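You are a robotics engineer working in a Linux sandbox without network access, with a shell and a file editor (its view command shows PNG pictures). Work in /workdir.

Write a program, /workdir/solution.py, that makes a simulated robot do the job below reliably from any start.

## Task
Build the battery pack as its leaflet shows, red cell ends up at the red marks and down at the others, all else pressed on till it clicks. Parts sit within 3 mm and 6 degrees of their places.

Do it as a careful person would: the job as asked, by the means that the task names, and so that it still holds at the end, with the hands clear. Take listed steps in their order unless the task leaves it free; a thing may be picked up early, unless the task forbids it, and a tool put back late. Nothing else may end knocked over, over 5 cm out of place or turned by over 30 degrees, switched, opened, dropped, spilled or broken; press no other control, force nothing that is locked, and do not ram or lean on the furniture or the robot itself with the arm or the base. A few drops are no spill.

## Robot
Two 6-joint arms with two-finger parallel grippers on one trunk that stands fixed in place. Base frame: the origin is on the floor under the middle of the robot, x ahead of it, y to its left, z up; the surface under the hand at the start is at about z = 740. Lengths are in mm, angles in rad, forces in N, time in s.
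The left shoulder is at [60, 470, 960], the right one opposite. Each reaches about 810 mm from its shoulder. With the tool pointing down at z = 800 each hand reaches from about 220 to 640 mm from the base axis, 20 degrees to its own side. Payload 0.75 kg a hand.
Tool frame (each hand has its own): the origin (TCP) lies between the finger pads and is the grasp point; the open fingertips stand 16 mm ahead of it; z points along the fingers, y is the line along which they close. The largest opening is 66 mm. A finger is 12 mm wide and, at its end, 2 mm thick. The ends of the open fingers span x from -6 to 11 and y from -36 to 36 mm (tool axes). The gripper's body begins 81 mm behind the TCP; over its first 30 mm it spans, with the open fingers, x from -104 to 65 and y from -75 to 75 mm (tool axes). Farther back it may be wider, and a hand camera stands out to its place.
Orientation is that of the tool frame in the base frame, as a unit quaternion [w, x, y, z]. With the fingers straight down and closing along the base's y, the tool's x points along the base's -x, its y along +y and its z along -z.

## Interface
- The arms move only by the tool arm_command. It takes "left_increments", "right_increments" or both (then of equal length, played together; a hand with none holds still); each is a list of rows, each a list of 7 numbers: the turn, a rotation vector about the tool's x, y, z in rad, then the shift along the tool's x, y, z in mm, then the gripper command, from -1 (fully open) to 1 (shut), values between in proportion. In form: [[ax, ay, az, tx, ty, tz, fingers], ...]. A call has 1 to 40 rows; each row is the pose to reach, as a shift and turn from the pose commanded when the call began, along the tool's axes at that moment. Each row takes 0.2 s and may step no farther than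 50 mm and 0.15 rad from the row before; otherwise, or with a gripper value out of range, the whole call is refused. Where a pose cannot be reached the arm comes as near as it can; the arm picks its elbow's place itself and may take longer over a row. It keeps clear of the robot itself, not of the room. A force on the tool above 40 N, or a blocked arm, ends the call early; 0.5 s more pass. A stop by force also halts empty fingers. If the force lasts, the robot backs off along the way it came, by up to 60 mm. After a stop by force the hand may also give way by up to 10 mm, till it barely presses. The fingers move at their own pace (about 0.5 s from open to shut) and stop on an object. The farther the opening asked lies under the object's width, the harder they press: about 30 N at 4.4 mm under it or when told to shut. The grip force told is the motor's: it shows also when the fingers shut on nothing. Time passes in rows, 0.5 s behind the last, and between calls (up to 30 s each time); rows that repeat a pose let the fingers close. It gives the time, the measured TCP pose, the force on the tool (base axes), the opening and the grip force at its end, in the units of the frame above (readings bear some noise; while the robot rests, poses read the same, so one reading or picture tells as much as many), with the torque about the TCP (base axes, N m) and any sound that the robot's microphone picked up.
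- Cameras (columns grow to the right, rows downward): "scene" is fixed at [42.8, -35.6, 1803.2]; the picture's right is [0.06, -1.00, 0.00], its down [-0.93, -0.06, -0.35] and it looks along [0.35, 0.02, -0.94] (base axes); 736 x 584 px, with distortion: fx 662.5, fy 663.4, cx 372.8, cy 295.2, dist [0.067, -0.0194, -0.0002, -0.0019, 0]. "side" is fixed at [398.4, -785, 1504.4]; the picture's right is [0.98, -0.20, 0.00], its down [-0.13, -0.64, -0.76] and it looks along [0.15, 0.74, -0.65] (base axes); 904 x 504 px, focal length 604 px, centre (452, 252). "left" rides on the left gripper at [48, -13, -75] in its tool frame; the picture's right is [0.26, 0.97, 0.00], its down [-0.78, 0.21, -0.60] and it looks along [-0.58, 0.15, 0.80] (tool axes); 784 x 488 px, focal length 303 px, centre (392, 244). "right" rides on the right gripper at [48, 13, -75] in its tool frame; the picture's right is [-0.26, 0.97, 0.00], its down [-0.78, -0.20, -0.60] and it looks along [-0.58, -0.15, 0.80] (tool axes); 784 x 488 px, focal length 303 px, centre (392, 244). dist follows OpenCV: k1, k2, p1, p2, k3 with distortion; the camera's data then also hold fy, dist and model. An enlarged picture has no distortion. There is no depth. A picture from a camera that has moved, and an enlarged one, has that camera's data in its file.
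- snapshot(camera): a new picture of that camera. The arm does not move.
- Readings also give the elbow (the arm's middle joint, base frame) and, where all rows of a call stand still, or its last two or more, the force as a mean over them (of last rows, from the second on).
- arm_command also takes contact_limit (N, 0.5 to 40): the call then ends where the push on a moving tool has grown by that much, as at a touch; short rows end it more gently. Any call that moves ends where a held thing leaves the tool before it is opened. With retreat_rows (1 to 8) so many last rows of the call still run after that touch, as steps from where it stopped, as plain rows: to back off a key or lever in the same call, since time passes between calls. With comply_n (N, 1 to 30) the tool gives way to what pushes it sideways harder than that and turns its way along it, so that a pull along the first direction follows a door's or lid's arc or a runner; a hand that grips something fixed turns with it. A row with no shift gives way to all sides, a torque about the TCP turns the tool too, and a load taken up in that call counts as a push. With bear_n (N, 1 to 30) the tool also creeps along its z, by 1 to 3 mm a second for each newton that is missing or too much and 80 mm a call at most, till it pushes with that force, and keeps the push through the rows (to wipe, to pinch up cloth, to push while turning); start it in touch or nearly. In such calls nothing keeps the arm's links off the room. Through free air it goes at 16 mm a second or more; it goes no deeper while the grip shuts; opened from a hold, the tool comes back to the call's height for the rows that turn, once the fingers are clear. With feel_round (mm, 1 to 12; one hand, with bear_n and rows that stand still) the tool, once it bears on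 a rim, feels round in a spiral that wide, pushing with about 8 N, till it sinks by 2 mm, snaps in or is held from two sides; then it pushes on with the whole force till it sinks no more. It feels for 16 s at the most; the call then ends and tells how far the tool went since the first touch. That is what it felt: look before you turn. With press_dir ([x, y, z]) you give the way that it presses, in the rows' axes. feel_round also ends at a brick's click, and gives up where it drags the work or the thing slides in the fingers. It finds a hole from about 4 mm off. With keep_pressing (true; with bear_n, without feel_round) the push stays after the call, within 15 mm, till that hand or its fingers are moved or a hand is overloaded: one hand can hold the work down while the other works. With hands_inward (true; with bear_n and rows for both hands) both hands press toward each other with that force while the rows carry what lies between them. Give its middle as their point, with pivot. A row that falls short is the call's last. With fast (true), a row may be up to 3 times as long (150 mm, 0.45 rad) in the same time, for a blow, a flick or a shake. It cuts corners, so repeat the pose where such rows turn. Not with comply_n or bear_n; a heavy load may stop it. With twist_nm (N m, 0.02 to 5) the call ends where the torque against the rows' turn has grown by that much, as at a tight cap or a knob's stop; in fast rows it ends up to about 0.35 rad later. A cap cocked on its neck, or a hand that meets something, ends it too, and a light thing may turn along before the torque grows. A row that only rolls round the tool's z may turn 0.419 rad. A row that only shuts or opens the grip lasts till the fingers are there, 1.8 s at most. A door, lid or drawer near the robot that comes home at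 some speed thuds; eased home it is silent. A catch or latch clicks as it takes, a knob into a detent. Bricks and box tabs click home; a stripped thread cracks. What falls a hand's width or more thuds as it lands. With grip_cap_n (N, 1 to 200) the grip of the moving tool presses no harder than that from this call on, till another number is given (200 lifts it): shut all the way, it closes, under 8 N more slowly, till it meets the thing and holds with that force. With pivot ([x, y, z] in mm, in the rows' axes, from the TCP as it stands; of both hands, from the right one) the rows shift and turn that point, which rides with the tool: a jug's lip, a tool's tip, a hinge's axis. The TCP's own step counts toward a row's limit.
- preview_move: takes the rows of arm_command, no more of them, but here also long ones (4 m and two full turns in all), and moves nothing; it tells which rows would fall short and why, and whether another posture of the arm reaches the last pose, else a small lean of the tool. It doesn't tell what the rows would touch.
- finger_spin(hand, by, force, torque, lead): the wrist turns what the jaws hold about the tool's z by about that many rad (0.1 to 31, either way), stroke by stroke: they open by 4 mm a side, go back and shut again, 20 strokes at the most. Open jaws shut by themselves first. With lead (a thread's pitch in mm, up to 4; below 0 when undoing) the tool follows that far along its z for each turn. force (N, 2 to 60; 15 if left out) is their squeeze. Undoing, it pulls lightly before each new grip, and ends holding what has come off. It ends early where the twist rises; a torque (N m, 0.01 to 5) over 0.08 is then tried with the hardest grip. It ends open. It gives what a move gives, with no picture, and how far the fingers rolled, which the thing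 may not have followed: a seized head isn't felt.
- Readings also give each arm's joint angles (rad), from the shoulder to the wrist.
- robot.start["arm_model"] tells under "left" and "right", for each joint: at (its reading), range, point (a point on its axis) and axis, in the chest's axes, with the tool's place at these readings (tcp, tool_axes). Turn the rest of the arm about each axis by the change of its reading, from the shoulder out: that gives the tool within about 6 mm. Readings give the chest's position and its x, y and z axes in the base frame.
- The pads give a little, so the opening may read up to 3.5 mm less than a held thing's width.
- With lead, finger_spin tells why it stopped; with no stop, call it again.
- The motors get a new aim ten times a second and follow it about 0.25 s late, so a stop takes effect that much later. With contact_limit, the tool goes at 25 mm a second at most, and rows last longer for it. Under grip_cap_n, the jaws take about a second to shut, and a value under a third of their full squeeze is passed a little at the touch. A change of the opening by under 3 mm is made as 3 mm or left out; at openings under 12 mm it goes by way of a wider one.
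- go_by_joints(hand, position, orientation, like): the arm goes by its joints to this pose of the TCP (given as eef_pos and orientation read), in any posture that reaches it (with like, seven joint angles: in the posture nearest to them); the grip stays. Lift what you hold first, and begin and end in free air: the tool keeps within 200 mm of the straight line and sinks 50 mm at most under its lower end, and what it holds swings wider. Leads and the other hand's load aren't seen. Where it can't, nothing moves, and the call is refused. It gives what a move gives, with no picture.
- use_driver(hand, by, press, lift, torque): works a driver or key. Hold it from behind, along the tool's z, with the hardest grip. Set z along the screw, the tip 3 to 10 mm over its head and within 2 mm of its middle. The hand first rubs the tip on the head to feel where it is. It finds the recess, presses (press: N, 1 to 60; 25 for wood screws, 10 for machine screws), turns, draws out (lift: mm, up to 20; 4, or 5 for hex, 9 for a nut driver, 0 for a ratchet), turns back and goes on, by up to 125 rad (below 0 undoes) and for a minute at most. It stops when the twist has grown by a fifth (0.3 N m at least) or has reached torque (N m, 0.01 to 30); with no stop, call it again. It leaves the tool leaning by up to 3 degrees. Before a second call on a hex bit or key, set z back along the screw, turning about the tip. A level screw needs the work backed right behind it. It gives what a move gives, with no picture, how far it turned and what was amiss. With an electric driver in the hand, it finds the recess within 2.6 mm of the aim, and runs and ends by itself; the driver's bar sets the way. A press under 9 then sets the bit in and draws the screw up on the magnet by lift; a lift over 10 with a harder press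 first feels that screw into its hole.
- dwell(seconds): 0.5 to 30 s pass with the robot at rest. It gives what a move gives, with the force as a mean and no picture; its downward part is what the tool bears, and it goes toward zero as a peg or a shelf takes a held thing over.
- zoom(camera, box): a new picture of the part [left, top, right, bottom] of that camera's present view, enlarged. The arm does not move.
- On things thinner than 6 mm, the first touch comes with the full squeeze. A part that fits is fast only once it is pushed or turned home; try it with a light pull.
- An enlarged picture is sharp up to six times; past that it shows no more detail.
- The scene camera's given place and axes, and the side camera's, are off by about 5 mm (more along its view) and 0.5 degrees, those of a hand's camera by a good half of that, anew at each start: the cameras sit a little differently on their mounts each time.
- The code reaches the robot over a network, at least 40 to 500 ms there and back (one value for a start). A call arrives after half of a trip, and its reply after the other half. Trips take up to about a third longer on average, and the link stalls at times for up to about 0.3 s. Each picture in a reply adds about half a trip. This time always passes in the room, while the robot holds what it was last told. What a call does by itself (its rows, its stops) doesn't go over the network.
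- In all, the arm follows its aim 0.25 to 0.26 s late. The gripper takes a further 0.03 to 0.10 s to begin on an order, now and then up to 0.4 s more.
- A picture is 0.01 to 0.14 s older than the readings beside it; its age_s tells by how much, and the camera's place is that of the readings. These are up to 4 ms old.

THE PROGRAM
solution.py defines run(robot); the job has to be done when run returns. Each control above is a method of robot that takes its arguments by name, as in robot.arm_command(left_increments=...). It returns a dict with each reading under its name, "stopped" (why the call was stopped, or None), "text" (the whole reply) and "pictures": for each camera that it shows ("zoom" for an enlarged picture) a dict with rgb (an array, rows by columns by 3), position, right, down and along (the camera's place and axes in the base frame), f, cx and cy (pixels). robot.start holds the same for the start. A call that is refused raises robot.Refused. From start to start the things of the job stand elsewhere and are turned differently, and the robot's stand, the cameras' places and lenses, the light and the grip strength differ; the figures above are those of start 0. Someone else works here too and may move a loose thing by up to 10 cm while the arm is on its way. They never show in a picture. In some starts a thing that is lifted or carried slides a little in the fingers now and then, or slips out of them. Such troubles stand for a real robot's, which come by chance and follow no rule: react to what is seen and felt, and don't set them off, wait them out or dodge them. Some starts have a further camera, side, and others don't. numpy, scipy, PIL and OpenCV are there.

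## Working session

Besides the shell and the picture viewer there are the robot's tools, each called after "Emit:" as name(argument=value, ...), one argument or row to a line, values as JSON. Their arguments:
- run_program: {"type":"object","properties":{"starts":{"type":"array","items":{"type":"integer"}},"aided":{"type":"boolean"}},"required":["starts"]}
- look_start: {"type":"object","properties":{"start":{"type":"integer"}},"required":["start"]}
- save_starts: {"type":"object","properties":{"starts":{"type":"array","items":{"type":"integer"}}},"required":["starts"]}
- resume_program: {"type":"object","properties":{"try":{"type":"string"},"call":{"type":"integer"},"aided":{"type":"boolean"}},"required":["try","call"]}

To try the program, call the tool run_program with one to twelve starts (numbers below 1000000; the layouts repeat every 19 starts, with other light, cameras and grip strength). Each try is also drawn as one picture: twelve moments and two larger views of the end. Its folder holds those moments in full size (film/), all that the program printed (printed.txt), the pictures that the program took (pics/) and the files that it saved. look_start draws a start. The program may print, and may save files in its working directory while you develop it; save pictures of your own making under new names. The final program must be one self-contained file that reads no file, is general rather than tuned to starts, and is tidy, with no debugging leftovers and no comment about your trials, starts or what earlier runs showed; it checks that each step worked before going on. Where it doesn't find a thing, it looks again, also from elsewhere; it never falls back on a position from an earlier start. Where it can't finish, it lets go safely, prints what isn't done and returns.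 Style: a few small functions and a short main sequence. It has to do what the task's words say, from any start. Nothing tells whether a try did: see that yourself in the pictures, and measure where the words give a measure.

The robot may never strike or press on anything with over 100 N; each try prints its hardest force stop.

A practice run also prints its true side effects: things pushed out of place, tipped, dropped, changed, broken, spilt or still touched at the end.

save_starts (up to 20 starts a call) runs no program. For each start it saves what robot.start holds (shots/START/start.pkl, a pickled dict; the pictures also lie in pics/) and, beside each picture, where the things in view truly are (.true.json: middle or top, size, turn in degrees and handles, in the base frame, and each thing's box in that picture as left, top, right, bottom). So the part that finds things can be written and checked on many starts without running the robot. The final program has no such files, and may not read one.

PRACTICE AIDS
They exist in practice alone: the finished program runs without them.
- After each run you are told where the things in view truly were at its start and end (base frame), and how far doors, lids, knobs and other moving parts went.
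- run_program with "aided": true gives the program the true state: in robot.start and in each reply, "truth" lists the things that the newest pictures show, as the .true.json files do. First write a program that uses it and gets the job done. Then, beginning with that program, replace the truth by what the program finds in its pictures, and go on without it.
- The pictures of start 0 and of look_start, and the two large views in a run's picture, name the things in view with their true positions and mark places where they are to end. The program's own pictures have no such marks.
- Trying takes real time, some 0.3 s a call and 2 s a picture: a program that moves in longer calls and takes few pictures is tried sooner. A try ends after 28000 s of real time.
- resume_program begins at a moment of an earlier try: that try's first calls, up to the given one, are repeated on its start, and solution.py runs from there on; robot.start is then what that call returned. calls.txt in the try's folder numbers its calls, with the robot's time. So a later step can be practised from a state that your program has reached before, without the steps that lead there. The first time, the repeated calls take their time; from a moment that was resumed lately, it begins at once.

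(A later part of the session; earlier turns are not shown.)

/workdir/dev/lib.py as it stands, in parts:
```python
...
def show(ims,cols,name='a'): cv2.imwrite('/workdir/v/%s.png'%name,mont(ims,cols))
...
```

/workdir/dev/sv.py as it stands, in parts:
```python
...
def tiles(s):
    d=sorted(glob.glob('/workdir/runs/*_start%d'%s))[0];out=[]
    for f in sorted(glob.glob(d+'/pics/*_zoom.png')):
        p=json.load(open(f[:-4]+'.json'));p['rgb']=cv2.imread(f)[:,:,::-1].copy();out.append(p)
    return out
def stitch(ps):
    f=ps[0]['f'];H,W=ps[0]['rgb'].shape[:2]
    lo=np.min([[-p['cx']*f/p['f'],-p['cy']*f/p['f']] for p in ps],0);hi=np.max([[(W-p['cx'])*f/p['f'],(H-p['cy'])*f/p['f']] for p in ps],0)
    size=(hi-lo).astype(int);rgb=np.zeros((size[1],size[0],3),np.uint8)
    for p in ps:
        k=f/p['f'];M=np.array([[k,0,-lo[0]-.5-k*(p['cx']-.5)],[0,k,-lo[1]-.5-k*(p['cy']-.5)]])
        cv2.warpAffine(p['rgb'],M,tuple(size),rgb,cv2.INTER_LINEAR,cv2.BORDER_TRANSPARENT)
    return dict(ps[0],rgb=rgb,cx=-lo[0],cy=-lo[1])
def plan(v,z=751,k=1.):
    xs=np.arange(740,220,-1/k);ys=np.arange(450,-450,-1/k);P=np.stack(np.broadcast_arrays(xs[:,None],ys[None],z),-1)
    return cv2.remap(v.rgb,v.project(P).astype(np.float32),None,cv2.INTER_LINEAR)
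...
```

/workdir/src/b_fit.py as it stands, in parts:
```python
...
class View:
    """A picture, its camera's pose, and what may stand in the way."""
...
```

View /workdir/v/a.png

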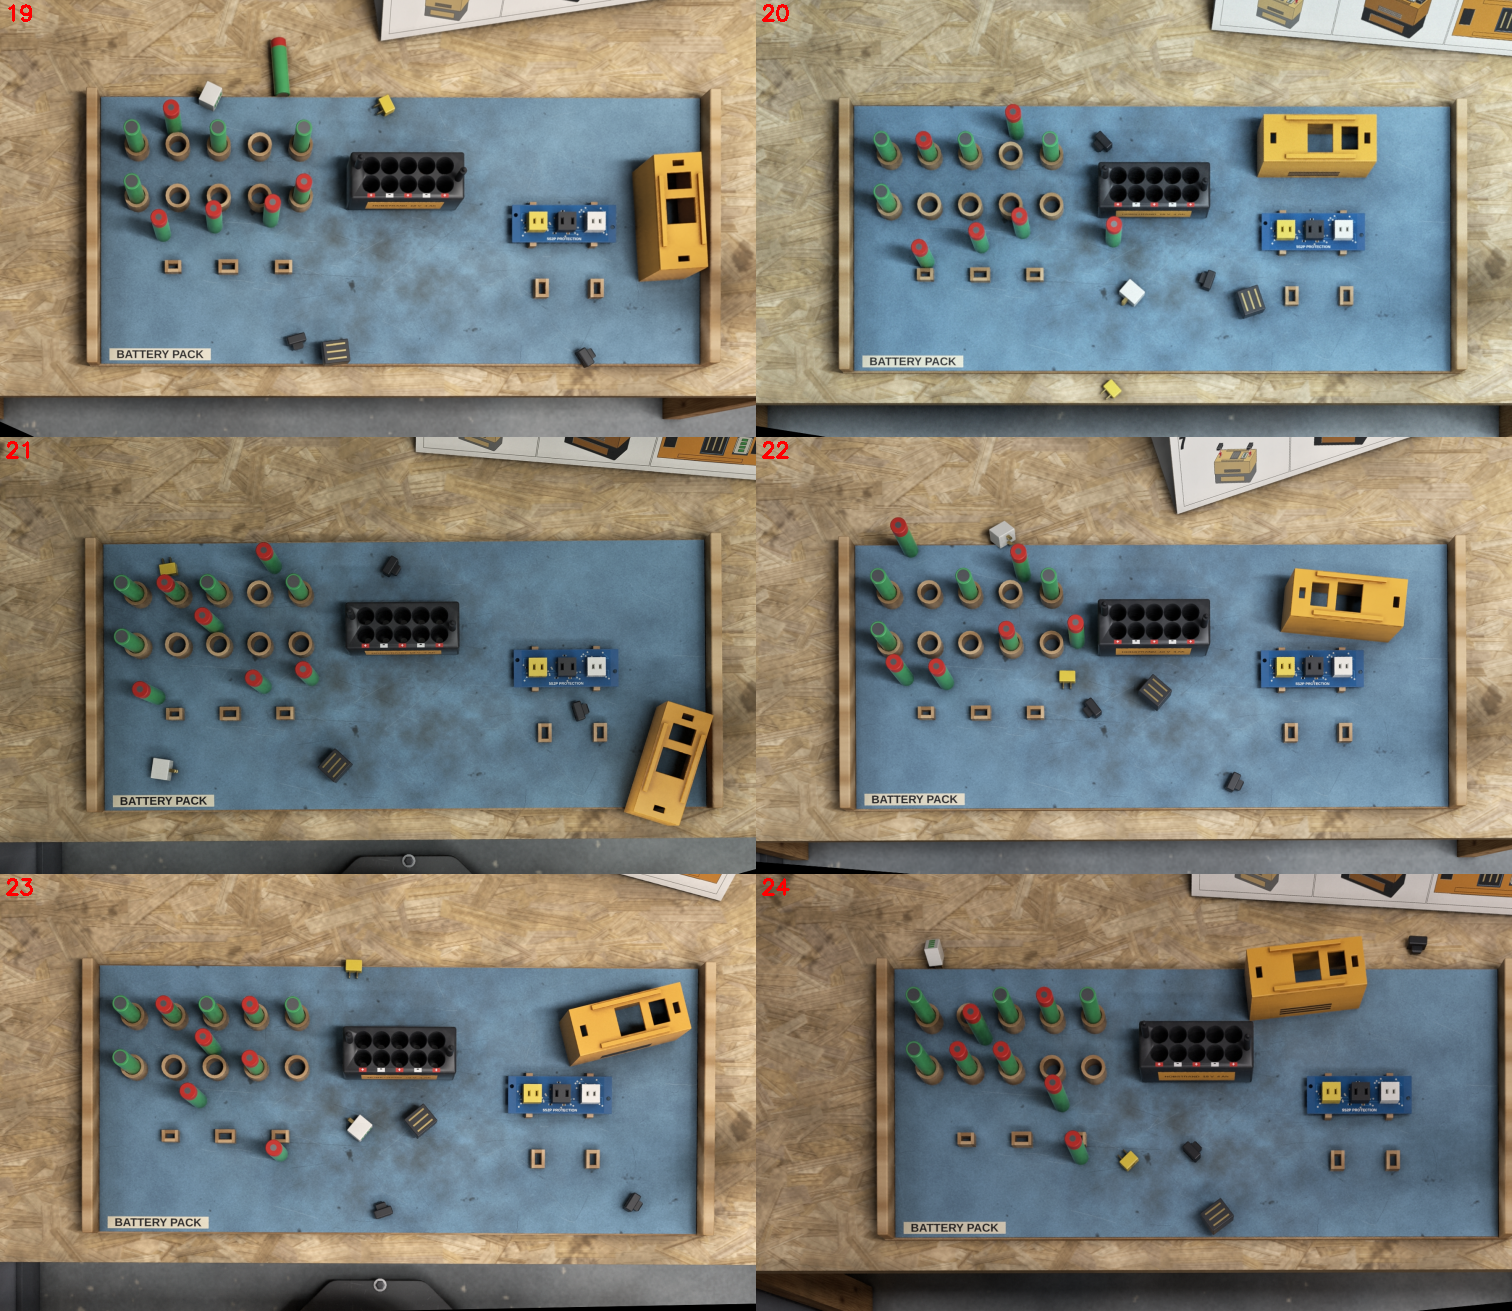

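View /workdir/v/b.png

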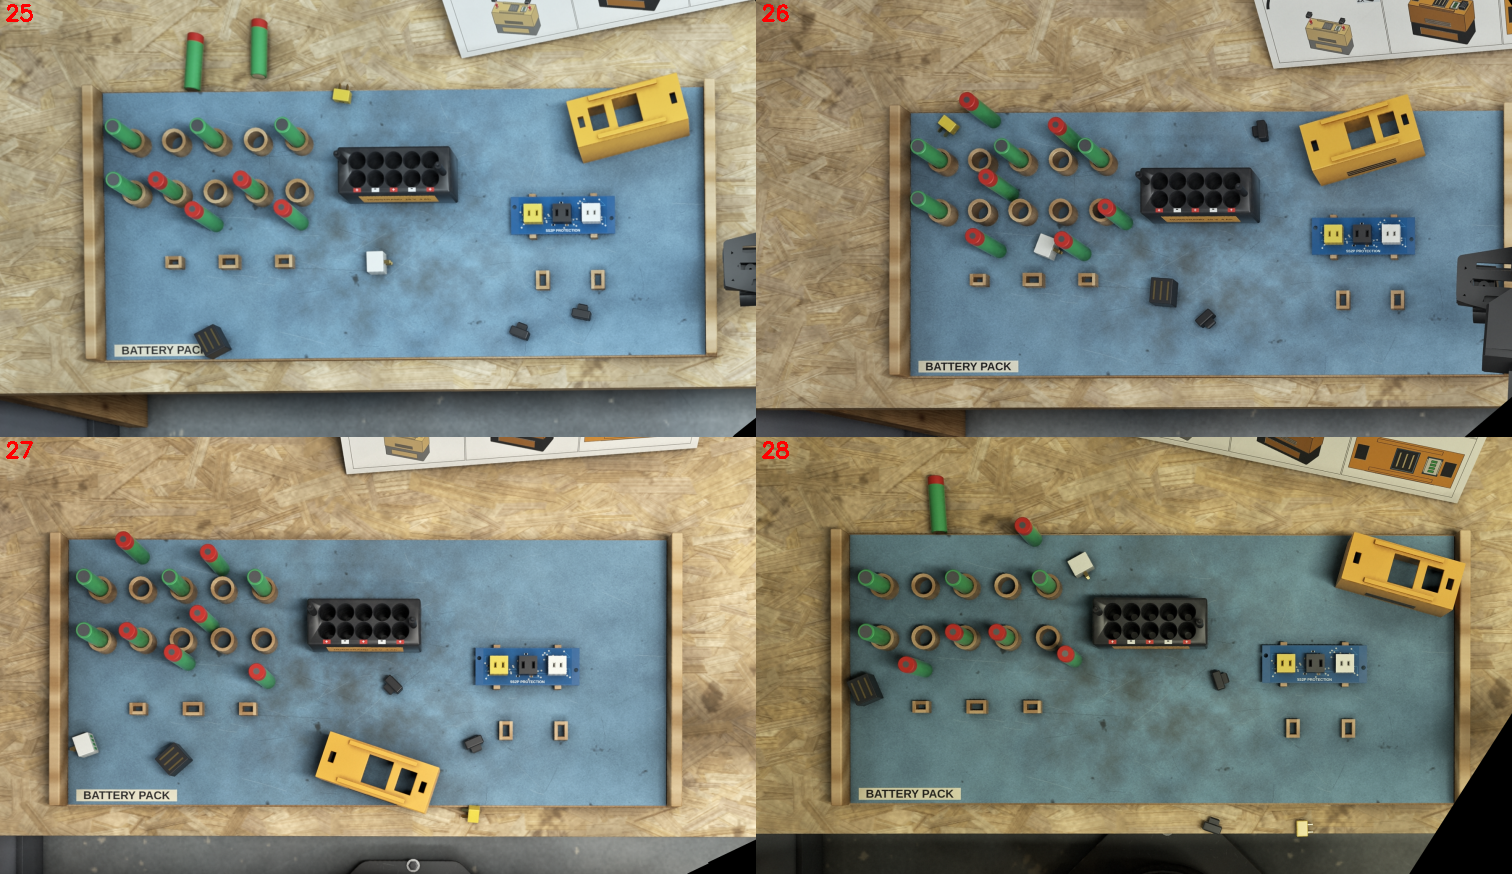

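Emit:
run_program(
  starts=[29,30,31,32,33,34,35,36,37],
)

```text
start 29: the program ran to its end; ended at 4 s after 12 calls; force stops 0; side effects: none; picture: runs/008_start29/film.png
truly, at the start (base frame, mm): battery cell middle [530.0, 231.0, 783.0], turned 2.0 degrees; battery cell middle [556.0, 90.0, 783.0], turned -90.0 degrees; battery cell middle [496.0, 138.0, 783.0], turned -90.0 degrees; battery cell middle [496.0, 282.0, 783.0], turned -90.0 degrees; battery cell middle [556.0, 138.0, 783.0], turned -90.0 degrees; battery cell middle [461.0, 176.0, 783.0], turned 93.0 degrees; battery cell middle [556.0, 186.0, 783.0], turned -90.0 degrees; battery cell middle [410.0, 29.0, 783.0], turned -68.0 degrees; battery cell middle [556.0, 282.0, 783.0], turned -90.0 degrees; battery cell middle [496.0, 234.0, 783.0], turned -90.0 degrees; protection board middle [466.0, -220.0, 767.0], turned -90.0 degrees; blade fuse middle [412.0, 359.0, 745.0], turned -6.0 degrees; terminal block middle [329.0, 58.0, 765.0], turned -1.0 degrees; charge gauge middle [580.0, -28.0, 759.0], turned -118.0 degrees; battery lid middle [398.0, -56.0, 781.0], turned 166.0 degrees; release button middle [611.0, -91.0, 758.0], turned -81.0 degrees
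truly, at the end (base frame, mm): battery cell middle [530.0, 231.0, 783.0], turned 2.0 degrees; battery cell middle [556.0, 90.0, 783.0], turned -90.0 degrees; battery cell middle [496.0, 138.0, 783.0], turned -90.0 degrees; battery cell middle [496.0, 282.0, 783.0], turned -90.0 degrees; battery cell middle [556.0, 138.0, 783.0], turned -90.0 degrees; battery cell middle [461.0, 176.0, 783.0], turned 93.0 degrees; battery cell middle [556.0, 186.0, 783.0], turned -90.0 degrees; battery cell middle [410.0, 29.0, 783.0], turned -68.0 degrees; battery cell middle [556.0, 282.0, 783.0], turned -90.0 degrees; battery cell middle [496.0, 234.0, 783.0], turned -90.0 degrees; protection board middle [466.0, -220.0, 767.0], turned -90.0 degrees; blade fuse middle [412.0, 359.0, 745.0], turned -6.0 degrees; terminal block middle [329.0, 58.0, 765.0], turned -1.0 degrees; charge gauge middle [580.0, -28.0, 759.0], turned -118.0 degrees; battery lid middle [398.0, -56.0, 781.0], turned 166.0 degrees; release button middle [611.0, -91.0, 758.0], turned -81.0 degrees
[126. 124.] [655. 496.] [3 3] 736 584 778.2

start 30: the program ran to its end; ended at 7 s after 15 calls; force stops 0; side effects: none; picture: runs/008_start30/film.png
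truly, at the start (base frame, mm): battery cell middle [531.0, 247.0, 783.0], turned -58.0 degrees; battery cell middle [556.0, 90.0, 783.0], turned -90.0 degrees; battery cell middle [440.0, 115.0, 783.0], turned -18.0 degrees; battery cell middle [496.0, 282.0, 783.0], turned -90.0 degrees; battery cell middle [530.0, 128.0, 783.0], turned -10.0 degrees; battery cell middle [398.0, 198.0, 783.0], turned 75.0 degrees; battery cell middle [556.0, 186.0, 783.0], turned -90.0 degrees; battery cell middle [414.0, 48.0, 783.0], turned 41.0 degrees; battery cell middle [556.0, 282.0, 783.0], turned -90.0 degrees; battery cell middle [459.0, 265.0, 783.0], turned 135.0 degrees; protection board middle [466.0, -220.0, 767.0], turned -90.0 degrees; blade fuse middle [572.0, -20.0, 756.0], turned -136.0 degrees; terminal block middle [357.0, 278.0, 765.0], turned -103.0 degrees; charge gauge middle [609.0, -12.0, 759.0], turned -34.0 degrees; battery lid middle [561.0, -220.0, 781.0], turned -90.0 degrees; release button middle [351.0, -264.0, 758.0], turned 173.0 degrees
truly, at the end (base frame, mm): battery cell middle [531.0, 247.0, 783.0], turned -58.0 degrees; battery cell middle [556.0, 90.0, 783.0], turned -90.0 degrees; battery cell middle [440.0, 115.0, 783.0], turned -18.0 degrees; battery cell middle [496.0, 282.0, 783.0], turned -90.0 degrees; battery cell middle [530.0, 128.0, 783.0], turned -10.0 degrees; battery cell middle [398.0, 198.0, 783.0], turned 75.0 degrees; battery cell middle [556.0, 186.0, 783.0], turned -90.0 degrees; battery cell middle [414.0, 48.0, 783.0], turned 41.0 degrees; battery cell middle [556.0, 282.0, 783.0], turned -90.0 degrees; battery cell middle [459.0, 265.0, 783.0], turned 135.0 degrees; protection board middle [466.0, -220.0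, 767.0], turned -90.0 degrees; blade fuse middle [572.0, -20.0, 756.0], turned -136.0 degrees; terminal block middle [357.0, 278.0, 765.0], turned -103.0 degrees; charge gauge middle [609.0, -12.0, 759.0], turned -34.0 degrees; battery lid middle [561.0, -220.0, 781.0], turned -90.0 degrees; release button middle [351.0, -264.0, 758.0], turned 173.0 degrees
[136. 184.] [722. 519.] [4 3] 736 584 634.8

start 31: the program ran to its end; ended at 6 s after 12 calls; force stops 0; side effects: none; picture: runs/008_start31/film.png
truly, at the start (base frame, mm): battery cell middle [612.0, 217.0, 783.0], turned -18.0 degrees; battery cell middle [556.0, 90.0, 783.0], turned -90.0 degrees; battery cell middle [463.0, 149.0, 783.0], turned 34.0 degrees; battery cell middle [496.0, 282.0, 783.0], turned -90.0 degrees; battery cell middle [595.0, 116.0, 783.0], turned 28.0 degrees; battery cell middle [465.0, 199.0, 783.0], turned -16.0 degrees; battery cell middle [556.0, 186.0, 783.0], turned -90.0 degrees; battery cell middle [428.0, 89.0, 783.0], turned -177.0 degrees; battery cell middle [556.0, 282.0, 783.0], turned -90.0 degrees; battery cell middle [496.0, 234.0, 783.0], turned -90.0 degrees; protection board middle [466.0, -220.0, 767.0], turned -90.0 degrees; blade fuse middle [322.0, -62.0, 756.0], turned -90.0 degrees; terminal block middle [313.0, 26.0, 765.0], turned 151.0 degrees; charge gauge middle [616.0, 286.0, 759.0], turned 18.0 degrees; battery lid middle [540.0, -305.0, 781.0], turned 86.0 degrees; release button middle [444.0, -59.0, 758.0], turned -160.0 degrees
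truly, at the end (base frame, mm): battery cell middle [612.0, 217.0, 783.0], turned -18.0 degrees; battery cell middle [556.0, 90.0, 783.0], turned -90.0 degrees; battery cell middle [463.0, 149.0, 783.0], turned 34.0 degrees; battery cell middle [496.0, 282.0, 783.0], turned -90.0 degrees; battery cell middle [595.0, 116.0, 783.0], turned 28.0 degrees; battery cell middle [465.0, 199.0, 783.0], turned -16.0 degrees; battery cell middle [556.0, 186.0, 783.0], turned -90.0 degrees; battery cell middle [428.0, 89.0, 783.0], turned -177.0 degrees; battery cell middle [556.0, 282.0, 783.0], turned -90.0 degrees; battery cell middle [496.0, 234.0, 783.0], turned -90.0 degrees; protection board middle [466.0, -220.0, 767.0], turned -90.0 degrees; blade fuse middle [322.0, -62.0, 756.0], turned -90.0 degrees; terminal block middle [313.0, 26.0, 765.0], turned 151.0 degrees; charge gauge middle [616.0, 286.0, 759.0], turned 18.0 degrees; battery lid middle [540.0, -305.0, 781.0], turned 86.0 degrees; release button middle [444.0, -59.0, 758.0], turned -160.0 degrees
[152. 127.] [630. 442.] [3 3] 736 584 506.8

start 32: the program ran to its end; ended at 8 s after 19 calls; force stops 0; side effects: none; picture: runs/008_start32/film.png
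truly, at the start (base frame, mm): battery cell middle [556.0, 234.0, 783.0], turned -90.0 degrees; battery cell middle [556.0, 90.0, 783.0], turned -90.0 degrees; battery cell middle [400.0, 142.0, 783.0], turned -161.0 degrees; battery cell middle [496.0, 282.0, 783.0], turned -90.0 degrees; battery cell middle [537.0, 151.0, 783.0], turned 48.0 degrees; battery cell middle [457.0, 202.0, 783.0], turned -169.0 degrees; battery cell middle [556.0, 186.0, 783.0], turned -90.0 degrees; battery cell middle [421.0, 57.0, 783.0], turned 115.0 degrees; battery cell middle [556.0, 282.0, 783.0], turned -90.0 degrees; battery cell middle [460.0, 254.0, 783.0], turned -177.0 degrees; protection board middle [466.0, -220.0, 767.0], turned -90.0 degrees; blade fuse middle [311.0, -29.0, 756.0], turned 163.0 degrees; terminal block middle [599.0, 45.0, 765.0], turned -71.0 degrees; charge gauge middle [354.0, -64.0, 759.0], turned -60.0 degrees; battery lid middle [582.0, -187.0, 781.0], turned -106.0 degrees; release button middle [279.0, 18.0, 749.0], turned -156.0 degrees
truly, at the end (base frame, mm): battery cell middle [556.0, 234.0, 783.0], turned -90.0 degrees; battery cell middle [556.0, 90.0, 783.0], turned -90.0 degrees; battery cell middle [400.0, 142.0, 783.0], turned -161.0 degrees; battery cell middle [496.0, 282.0, 783.0], turned -90.0 degrees; battery cell middle [537.0, 151.0, 783.0], turned 48.0 degrees; battery cell middle [457.0, 202.0, 783.0], turned -169.0 degrees; battery cell middle [556.0, 186.0, 783.0], turned -90.0 degrees; battery cell middle [421.0, 57.0, 783.0], turned 115.0 degrees; battery cell middle [556.0, 282.0, 783.0], turned -90.0 degrees; battery cell middle [460.0, 254.0, 783.0], turned -177.0 degrees; protection board middle [466.0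, -220.0, 767.0], turned -90.0 degrees; blade fuse middle [311.0, -29.0, 756.0], turned 163.0 degrees; terminal block middle [599.0, 45.0, 765.0], turned -71.0 degrees; charge gauge middle [354.0, -64.0, 759.0], turned -60.0 degrees; battery lid middle [582.0, -187.0, 781.0], turned -106.0 degrees; release button middle [279.0, 18.0, 749.0], turned -156.0 degrees
[ 24. 115.] [621. 584.] [4 4] 736 584 625.0

start 33: the program ran to its end; ended at 8 s after 15 calls; force stops 0; side effects: none; picture: runs/008_start33/film.png
truly, at the start (base frame, mm): battery cell middle [602.0, 216.0, 783.0], turned -122.0 degrees; battery cell middle [556.0, 90.0, 783.0], turned -90.0 degrees; battery cell middle [435.0, 134.0, 783.0], turned -75.0 degrees; battery cell middle [496.0, 282.0, 783.0], turned -90.0 degrees; battery cell middle [579.0, 151.0, 783.0], turned -33.0 degrees; battery cell middle [496.0, 186.0, 783.0], turned -90.0 degrees; battery cell middle [556.0, 186.0, 783.0], turned -90.0 degrees; battery cell middle [462.0, 72.0, 783.0], turned 159.0 degrees; battery cell middle [556.0, 282.0, 783.0], turned -90.0 degrees; battery cell middle [471.0, 226.0, 783.0], turned 25.0 degrees; protection board middle [466.0, -220.0, 767.0], turned -90.0 degrees; blade fuse middle [610.0, 18.0, 756.0], turned 59.0 degrees; terminal block middle [597.0, 263.0, 765.0], turned -9.0 degrees; charge gauge middle [464.0, 280.0, 759.0], turned 22.0 degrees; battery lid middle [325.0, -161.0, 781.0], turned 74.0 degrees; release button middle [399.0, -156.0, 758.0], turned -17.0 degrees
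truly, at the end (base frame, mm): battery cell middle [602.0, 216.0, 783.0], turned -122.0 degrees; battery cell middle [556.0, 90.0, 783.0], turned -90.0 degrees; battery cell middle [435.0, 134.0, 783.0], turned -75.0 degrees; battery cell middle [496.0, 282.0, 783.0], turned -90.0 degrees; battery cell middle [579.0, 151.0, 783.0], turned -33.0 degrees; battery cell middle [496.0, 186.0, 783.0], turned -90.0 degrees; battery cell middle [556.0, 186.0, 783.0], turned -90.0 degrees; battery cell middle [462.0, 72.0, 783.0], turned 159.0 degrees; battery cell middle [556.0, 282.0, 783.0], turned -90.0 degrees; battery cell middle [471.0, 226.0, 783.0], turned 25.0 degrees; protection board middle [466.0, -220.0, 767.0], turned -90.0 degrees; blade fuse middle [610.0, 18.0, 756.0], turned 59.0 degrees; terminal block middle [597.0, 263.0, 765.0], turned -9.0 degrees; charge gauge middle [464.0, 280.0, 759.0], turned 22.0 degrees; battery lid middle [325.0, -161.0, 781.0], turned 74.0 degrees; release button middle [399.0, -156.0, 758.0], turned -17.0 degrees
[95. 18.] [552. 561.] [3 4] 736 584 593.4

start 34: the program ran to its end; ended at 10 s after 15 calls; force stops 0; side effects: none; picture: runs/008_start34/film.png
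truly, at the start (base frame, mm): battery cell middle [602.0, 259.0, 783.0], turned 87.0 degrees; battery cell middle [556.0, 90.0, 783.0], turned -90.0 degrees; battery cell middle [469.0, 153.0, 783.0], turned 114.0 degrees; battery cell middle [496.0, 282.0, 783.0], turned -90.0 degrees; battery cell middle [603.0, 157.0, 783.0], turned -52.0 degrees; battery cell middle [522.0, 189.0, 783.0], turned 170.0 degrees; battery cell middle [556.0, 186.0, 783.0], turned -90.0 degrees; battery cell middle [496.0, 90.0, 783.0], turned -90.0 degrees; battery cell middle [556.0, 282.0, 783.0], turned -90.0 degrees; battery cell middle [430.0, 221.0, 783.0], turned -160.0 degrees; protection board middle [466.0, -220.0, 767.0], turned -90.0 degrees; blade fuse middle [413.0, -234.0, 756.0], turned -30.0 degrees; terminal block middle [438.0, 309.0, 765.0], turned -12.0 degrees; charge gauge middle [592.0, 87.0, 759.0], turned 16.0 degrees; battery lid middle [362.0, 2.0, 781.0], turned 31.0 degrees; release button middle [311.0, -202.0, 758.0], turned -164.0 degrees
truly, at the end (base frame, mm): battery cell middle [602.0, 259.0, 783.0], turned 87.0 degrees; battery cell middle [556.0, 90.0, 783.0], turned -90.0 degrees; battery cell middle [469.0, 153.0, 783.0], turned 114.0 degrees; battery cell middle [496.0, 282.0, 783.0], turned -90.0 degrees; battery cell middle [603.0, 157.0, 783.0], turned -52.0 degrees; battery cell middle [522.0, 189.0, 783.0], turned 170.0 degrees; battery cell middle [556.0, 186.0, 783.0], turned -90.0 degrees; battery cell middle [496.0, 90.0, 783.0], turned -90.0 degrees; battery cell middle [556.0, 282.0, 783.0], turned -90.0 degrees; battery cell middle [430.0, 221.0, 783.0], turned -160.0 degrees; protection board middle [466.0, -220.0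, 767.0], turned -90.0 degrees; blade fuse middle [413.0, -234.0, 756.0], turned -30.0 degrees; terminal block middle [438.0, 309.0, 765.0], turned -12.0 degrees; charge gauge middle [592.0, 87.0, 759.0], turned 16.0 degrees; battery lid middle [362.0, 2.0, 781.0], turned 31.0 degrees; release button middle [311.0, -202.0, 758.0], turned -164.0 degrees
[78. 77.] [607. 584.] [3 4] 736 584 599.8

start 35: the program ran to its end; ended at 6 s after 15 calls; force stops 0; side effects: none; picture: runs/008_start35/film.png
truly, at the start (base frame, mm): battery cell middle [585.0, 236.0, 783.0], turned 125.0 degrees; battery cell middle [556.0, 90.0, 783.0], turned -90.0 degrees; battery cell middle [455.0, 121.0, 783.0], turned -69.0 degrees; battery cell middle [496.0, 282.0, 783.0], turned -90.0 degrees; battery cell middle [556.0, 138.0, 783.0], turned -90.0 degrees; battery cell middle [496.0, 186.0, 783.0], turned -90.0 degrees; battery cell middle [556.0, 186.0, 783.0], turned -90.0 degrees; battery cell middle [384.0, 52.0, 783.0], turned 10.0 degrees; battery cell middle [556.0, 282.0, 783.0], turned -90.0 degrees; battery cell middle [429.0, 217.0, 783.0], turned 167.0 degrees; protection board middle [466.0, -220.0, 767.0], turned -90.0 degrees; blade fuse middle [404.0, -103.0, 756.0], turned 28.0 degrees; terminal block middle [450.0, -98.0, 765.0], turned 89.0 degrees; charge gauge middle [317.0, 43.0, 759.0], turned 83.0 degrees; battery lid middle [594.0, -255.0, 781.0], turned 81.0 degrees; release button middle [303.0, 120.0, 758.0], turned 164.0 degrees
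truly, at the end (base frame, mm): battery cell middle [585.0, 236.0, 783.0], turned 125.0 degrees; battery cell middle [556.0, 90.0, 783.0], turned -90.0 degrees; battery cell middle [455.0, 121.0, 783.0], turned -69.0 degrees; battery cell middle [496.0, 282.0, 783.0], turned -90.0 degrees; battery cell middle [556.0, 138.0, 783.0], turned -90.0 degrees; battery cell middle [496.0, 186.0, 783.0], turned -90.0 degrees; battery cell middle [556.0, 186.0, 783.0], turned -90.0 degrees; battery cell middle [384.0, 52.0, 783.0], turned 10.0 degrees; battery cell middle [556.0, 282.0, 783.0], turned -90.0 degrees; battery cell middle [429.0, 217.0, 783.0], turned 167.0 degrees; protection board middle [466.0, -220.0, 767.0], turned -90.0 degrees; blade fuse middle [404.0, -103.0, 756.0], turned 28.0 degrees; terminal block middle [450.0, -98.0, 765.0], turned 89.0 degrees; charge gauge middle [317.0, 43.0, 759.0], turned 83.0 degrees; battery lid middle [594.0, -255.0, 781.0], turned 81.0 degrees; release button middle [303.0, 120.0, 758.0], turned 164.0 degrees
[ 62. 151.] [715. 479.] [4 3] 736 584 682.8

start 36: the program ran to its end; ended at 6 s after 19 calls; force stops 0; side effects: none; picture: runs/008_start36/film.png
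truly, at the start (base frame, mm): battery cell middle [556.0, 234.0, 783.0], turned -90.0 degrees; battery cell middle [556.0, 90.0, 783.0], turned -90.0 degrees; battery cell middle [461.0, 168.0, 783.0], turned 98.0 degrees; battery cell middle [496.0, 282.0, 783.0], turned -90.0 degrees; battery cell middle [556.0, 138.0, 783.0], turned -90.0 degrees; battery cell middle [496.0, 186.0, 783.0], turned -90.0 degrees; battery cell middle [556.0, 186.0, 783.0], turned -90.0 degrees; battery cell middle [504.0, 58.0, 783.0], turned 171.0 degrees; battery cell middle [556.0, 282.0, 783.0], turned -90.0 degrees; battery cell middle [385.0, 234.0, 783.0], turned 131.0 degrees; protection board middle [466.0, -220.0, 767.0], turned -90.0 degrees; blade fuse middle [368.0, 183.0, 756.0], turned 23.0 degrees; terminal block middle [451.0, 88.0, 765.0], turned 129.0 degrees; charge gauge middle [574.0, 30.0, 759.0], turned 122.0 degrees; battery lid middle [572.0, -299.0, 781.0], turned -87.0 degrees; release button middle [422.0, -220.0, 758.0], turned 11.0 degrees
truly, at the end (base frame, mm): battery cell middle [556.0, 234.0, 783.0], turned -90.0 degrees; battery cell middle [556.0, 90.0, 783.0], turned -90.0 degrees; battery cell middle [461.0, 168.0, 783.0], turned 98.0 degrees; battery cell middle [496.0, 282.0, 783.0], turned -90.0 degrees; battery cell middle [556.0, 138.0, 783.0], turned -90.0 degrees; battery cell middle [496.0, 186.0, 783.0], turned -90.0 degrees; battery cell middle [556.0, 186.0, 783.0], turned -90.0 degrees; battery cell middle [504.0, 58.0, 783.0], turned 171.0 degrees; battery cell middle [556.0, 282.0, 783.0], turned -90.0 degrees; battery cell middle [385.0, 234.0, 783.0], turned 131.0 degrees; protection board middle [466.0, -220.0,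 767.0], turned -90.0 degrees; blade fuse middle [368.0, 183.0, 756.0], turned 23.0 degrees; terminal block middle [451.0, 88.0, 765.0], turned 129.0 degrees; charge gauge middle [574.0, 30.0, 759.0], turned 122.0 degrees; battery lid middle [572.0, -299.0, 781.0], turned -87.0 degrees; release button middle [422.0, -220.0, 758.0], turned 11.0 degrees
[ 77. 118.] [645. 581.] [4 4] 736 584 778.2

start 37: the program ran to its end; ended at 5 s after 19 calls; force stops 0; side effects: none; picture: runs/008_start37/film.png
truly, at the start (base frame, mm): battery cell middle [598.0, 234.0, 783.0], turned 97.0 degrees; battery cell middle [556.0, 90.0, 783.0], turned -90.0 degrees; battery cell middle [496.0, 138.0, 783.0], turned -90.0 degrees; battery cell middle [496.0, 282.0, 783.0], turned -90.0 degrees; battery cell middle [595.0, 123.0, 783.0], turned 138.0 degrees; battery cell middle [496.0, 186.0, 783.0], turned -90.0 degrees; battery cell middle [556.0, 186.0, 783.0], turned -90.0 degrees; battery cell middle [424.0, 38.0, 783.0], turned 118.0 degrees; battery cell middle [556.0, 282.0, 783.0], turned -90.0 degrees; battery cell middle [432.0, 207.0, 783.0], turned -134.0 degrees; protection board middle [466.0, -220.0, 767.0], turned -90.0 degrees; blade fuse middle [366.0, -136.0, 756.0], turned -6.0 degrees; terminal block middle [329.0, 130.0, 765.0], turned 59.0 degrees; charge gauge middle [603.0, 170.0, 759.0], turned -87.0 degrees; battery lid middle [354.0, -54.0, 781.0], turned 150.0 degrees; release button middle [328.0, -146.0, 758.0], turned -108.0 degrees
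truly, at the end (base frame, mm): battery cell middle [598.0, 234.0, 783.0], turned 97.0 degrees; battery cell middle [556.0, 90.0, 783.0], turned -90.0 degrees; battery cell middle [496.0, 138.0, 783.0], turned -90.0 degrees; battery cell middle [496.0, 282.0, 783.0], turned -90.0 degrees; battery cell middle [595.0, 123.0, 783.0], turned 138.0 degrees; battery cell middle [496.0, 186.0, 783.0], turned -90.0 degrees; battery cell middle [556.0, 186.0, 783.0], turned -90.0 degrees; battery cell middle [424.0, 38.0, 783.0], turned 118.0 degrees; battery cell middle [556.0, 282.0, 783.0], turned -90.0 degrees; battery cell middle [432.0, 207.0, 783.0], turned -134.0 degrees; protection board middle [466.0, -220.0, 767.0], turned -90.0 degrees; blade fuse middle [366.0, -136.0, 756.0], turned -6.0 degrees; terminal block middle [329.0, 130.0, 765.0], turned 59.0 degrees; charge gauge middle [603.0, 170.0, 759.0], turned -87.0 degrees; battery lid middle [354.0, -54.0, 781.0], turned 150.0 degrees; release button middle [328.0, -146.0, 758.0], turned -108.0 degrees
[25. 96.] [679. 578.] [4 4] 736 584 695.4
```

```bash
cd /workdir
cd dev && cat > t1.py <<'E'
from sv import *
ims=[]
for s in range(29,38):
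    v=View(stitch(tiles(s)))
    im=cv2.resize(plan(v,k=2),None,fx=.29,fy=.29,interpolation=cv2.INTER_AREA)[:,:,::-1].copy();cv2.putText(im,str(s),(5,20),0,.7,(0,0,255),2);ims.append(im)
show(ims,3,'a')
ims=[cv2.imread(glob.glob('/workdir/shots/%d/pics/*side.png'%s)[0])[:420,150:] for s in (3,5,9,15)]
show(ims,2,'b')
E
python t1.py
```

```text
(no output)
```

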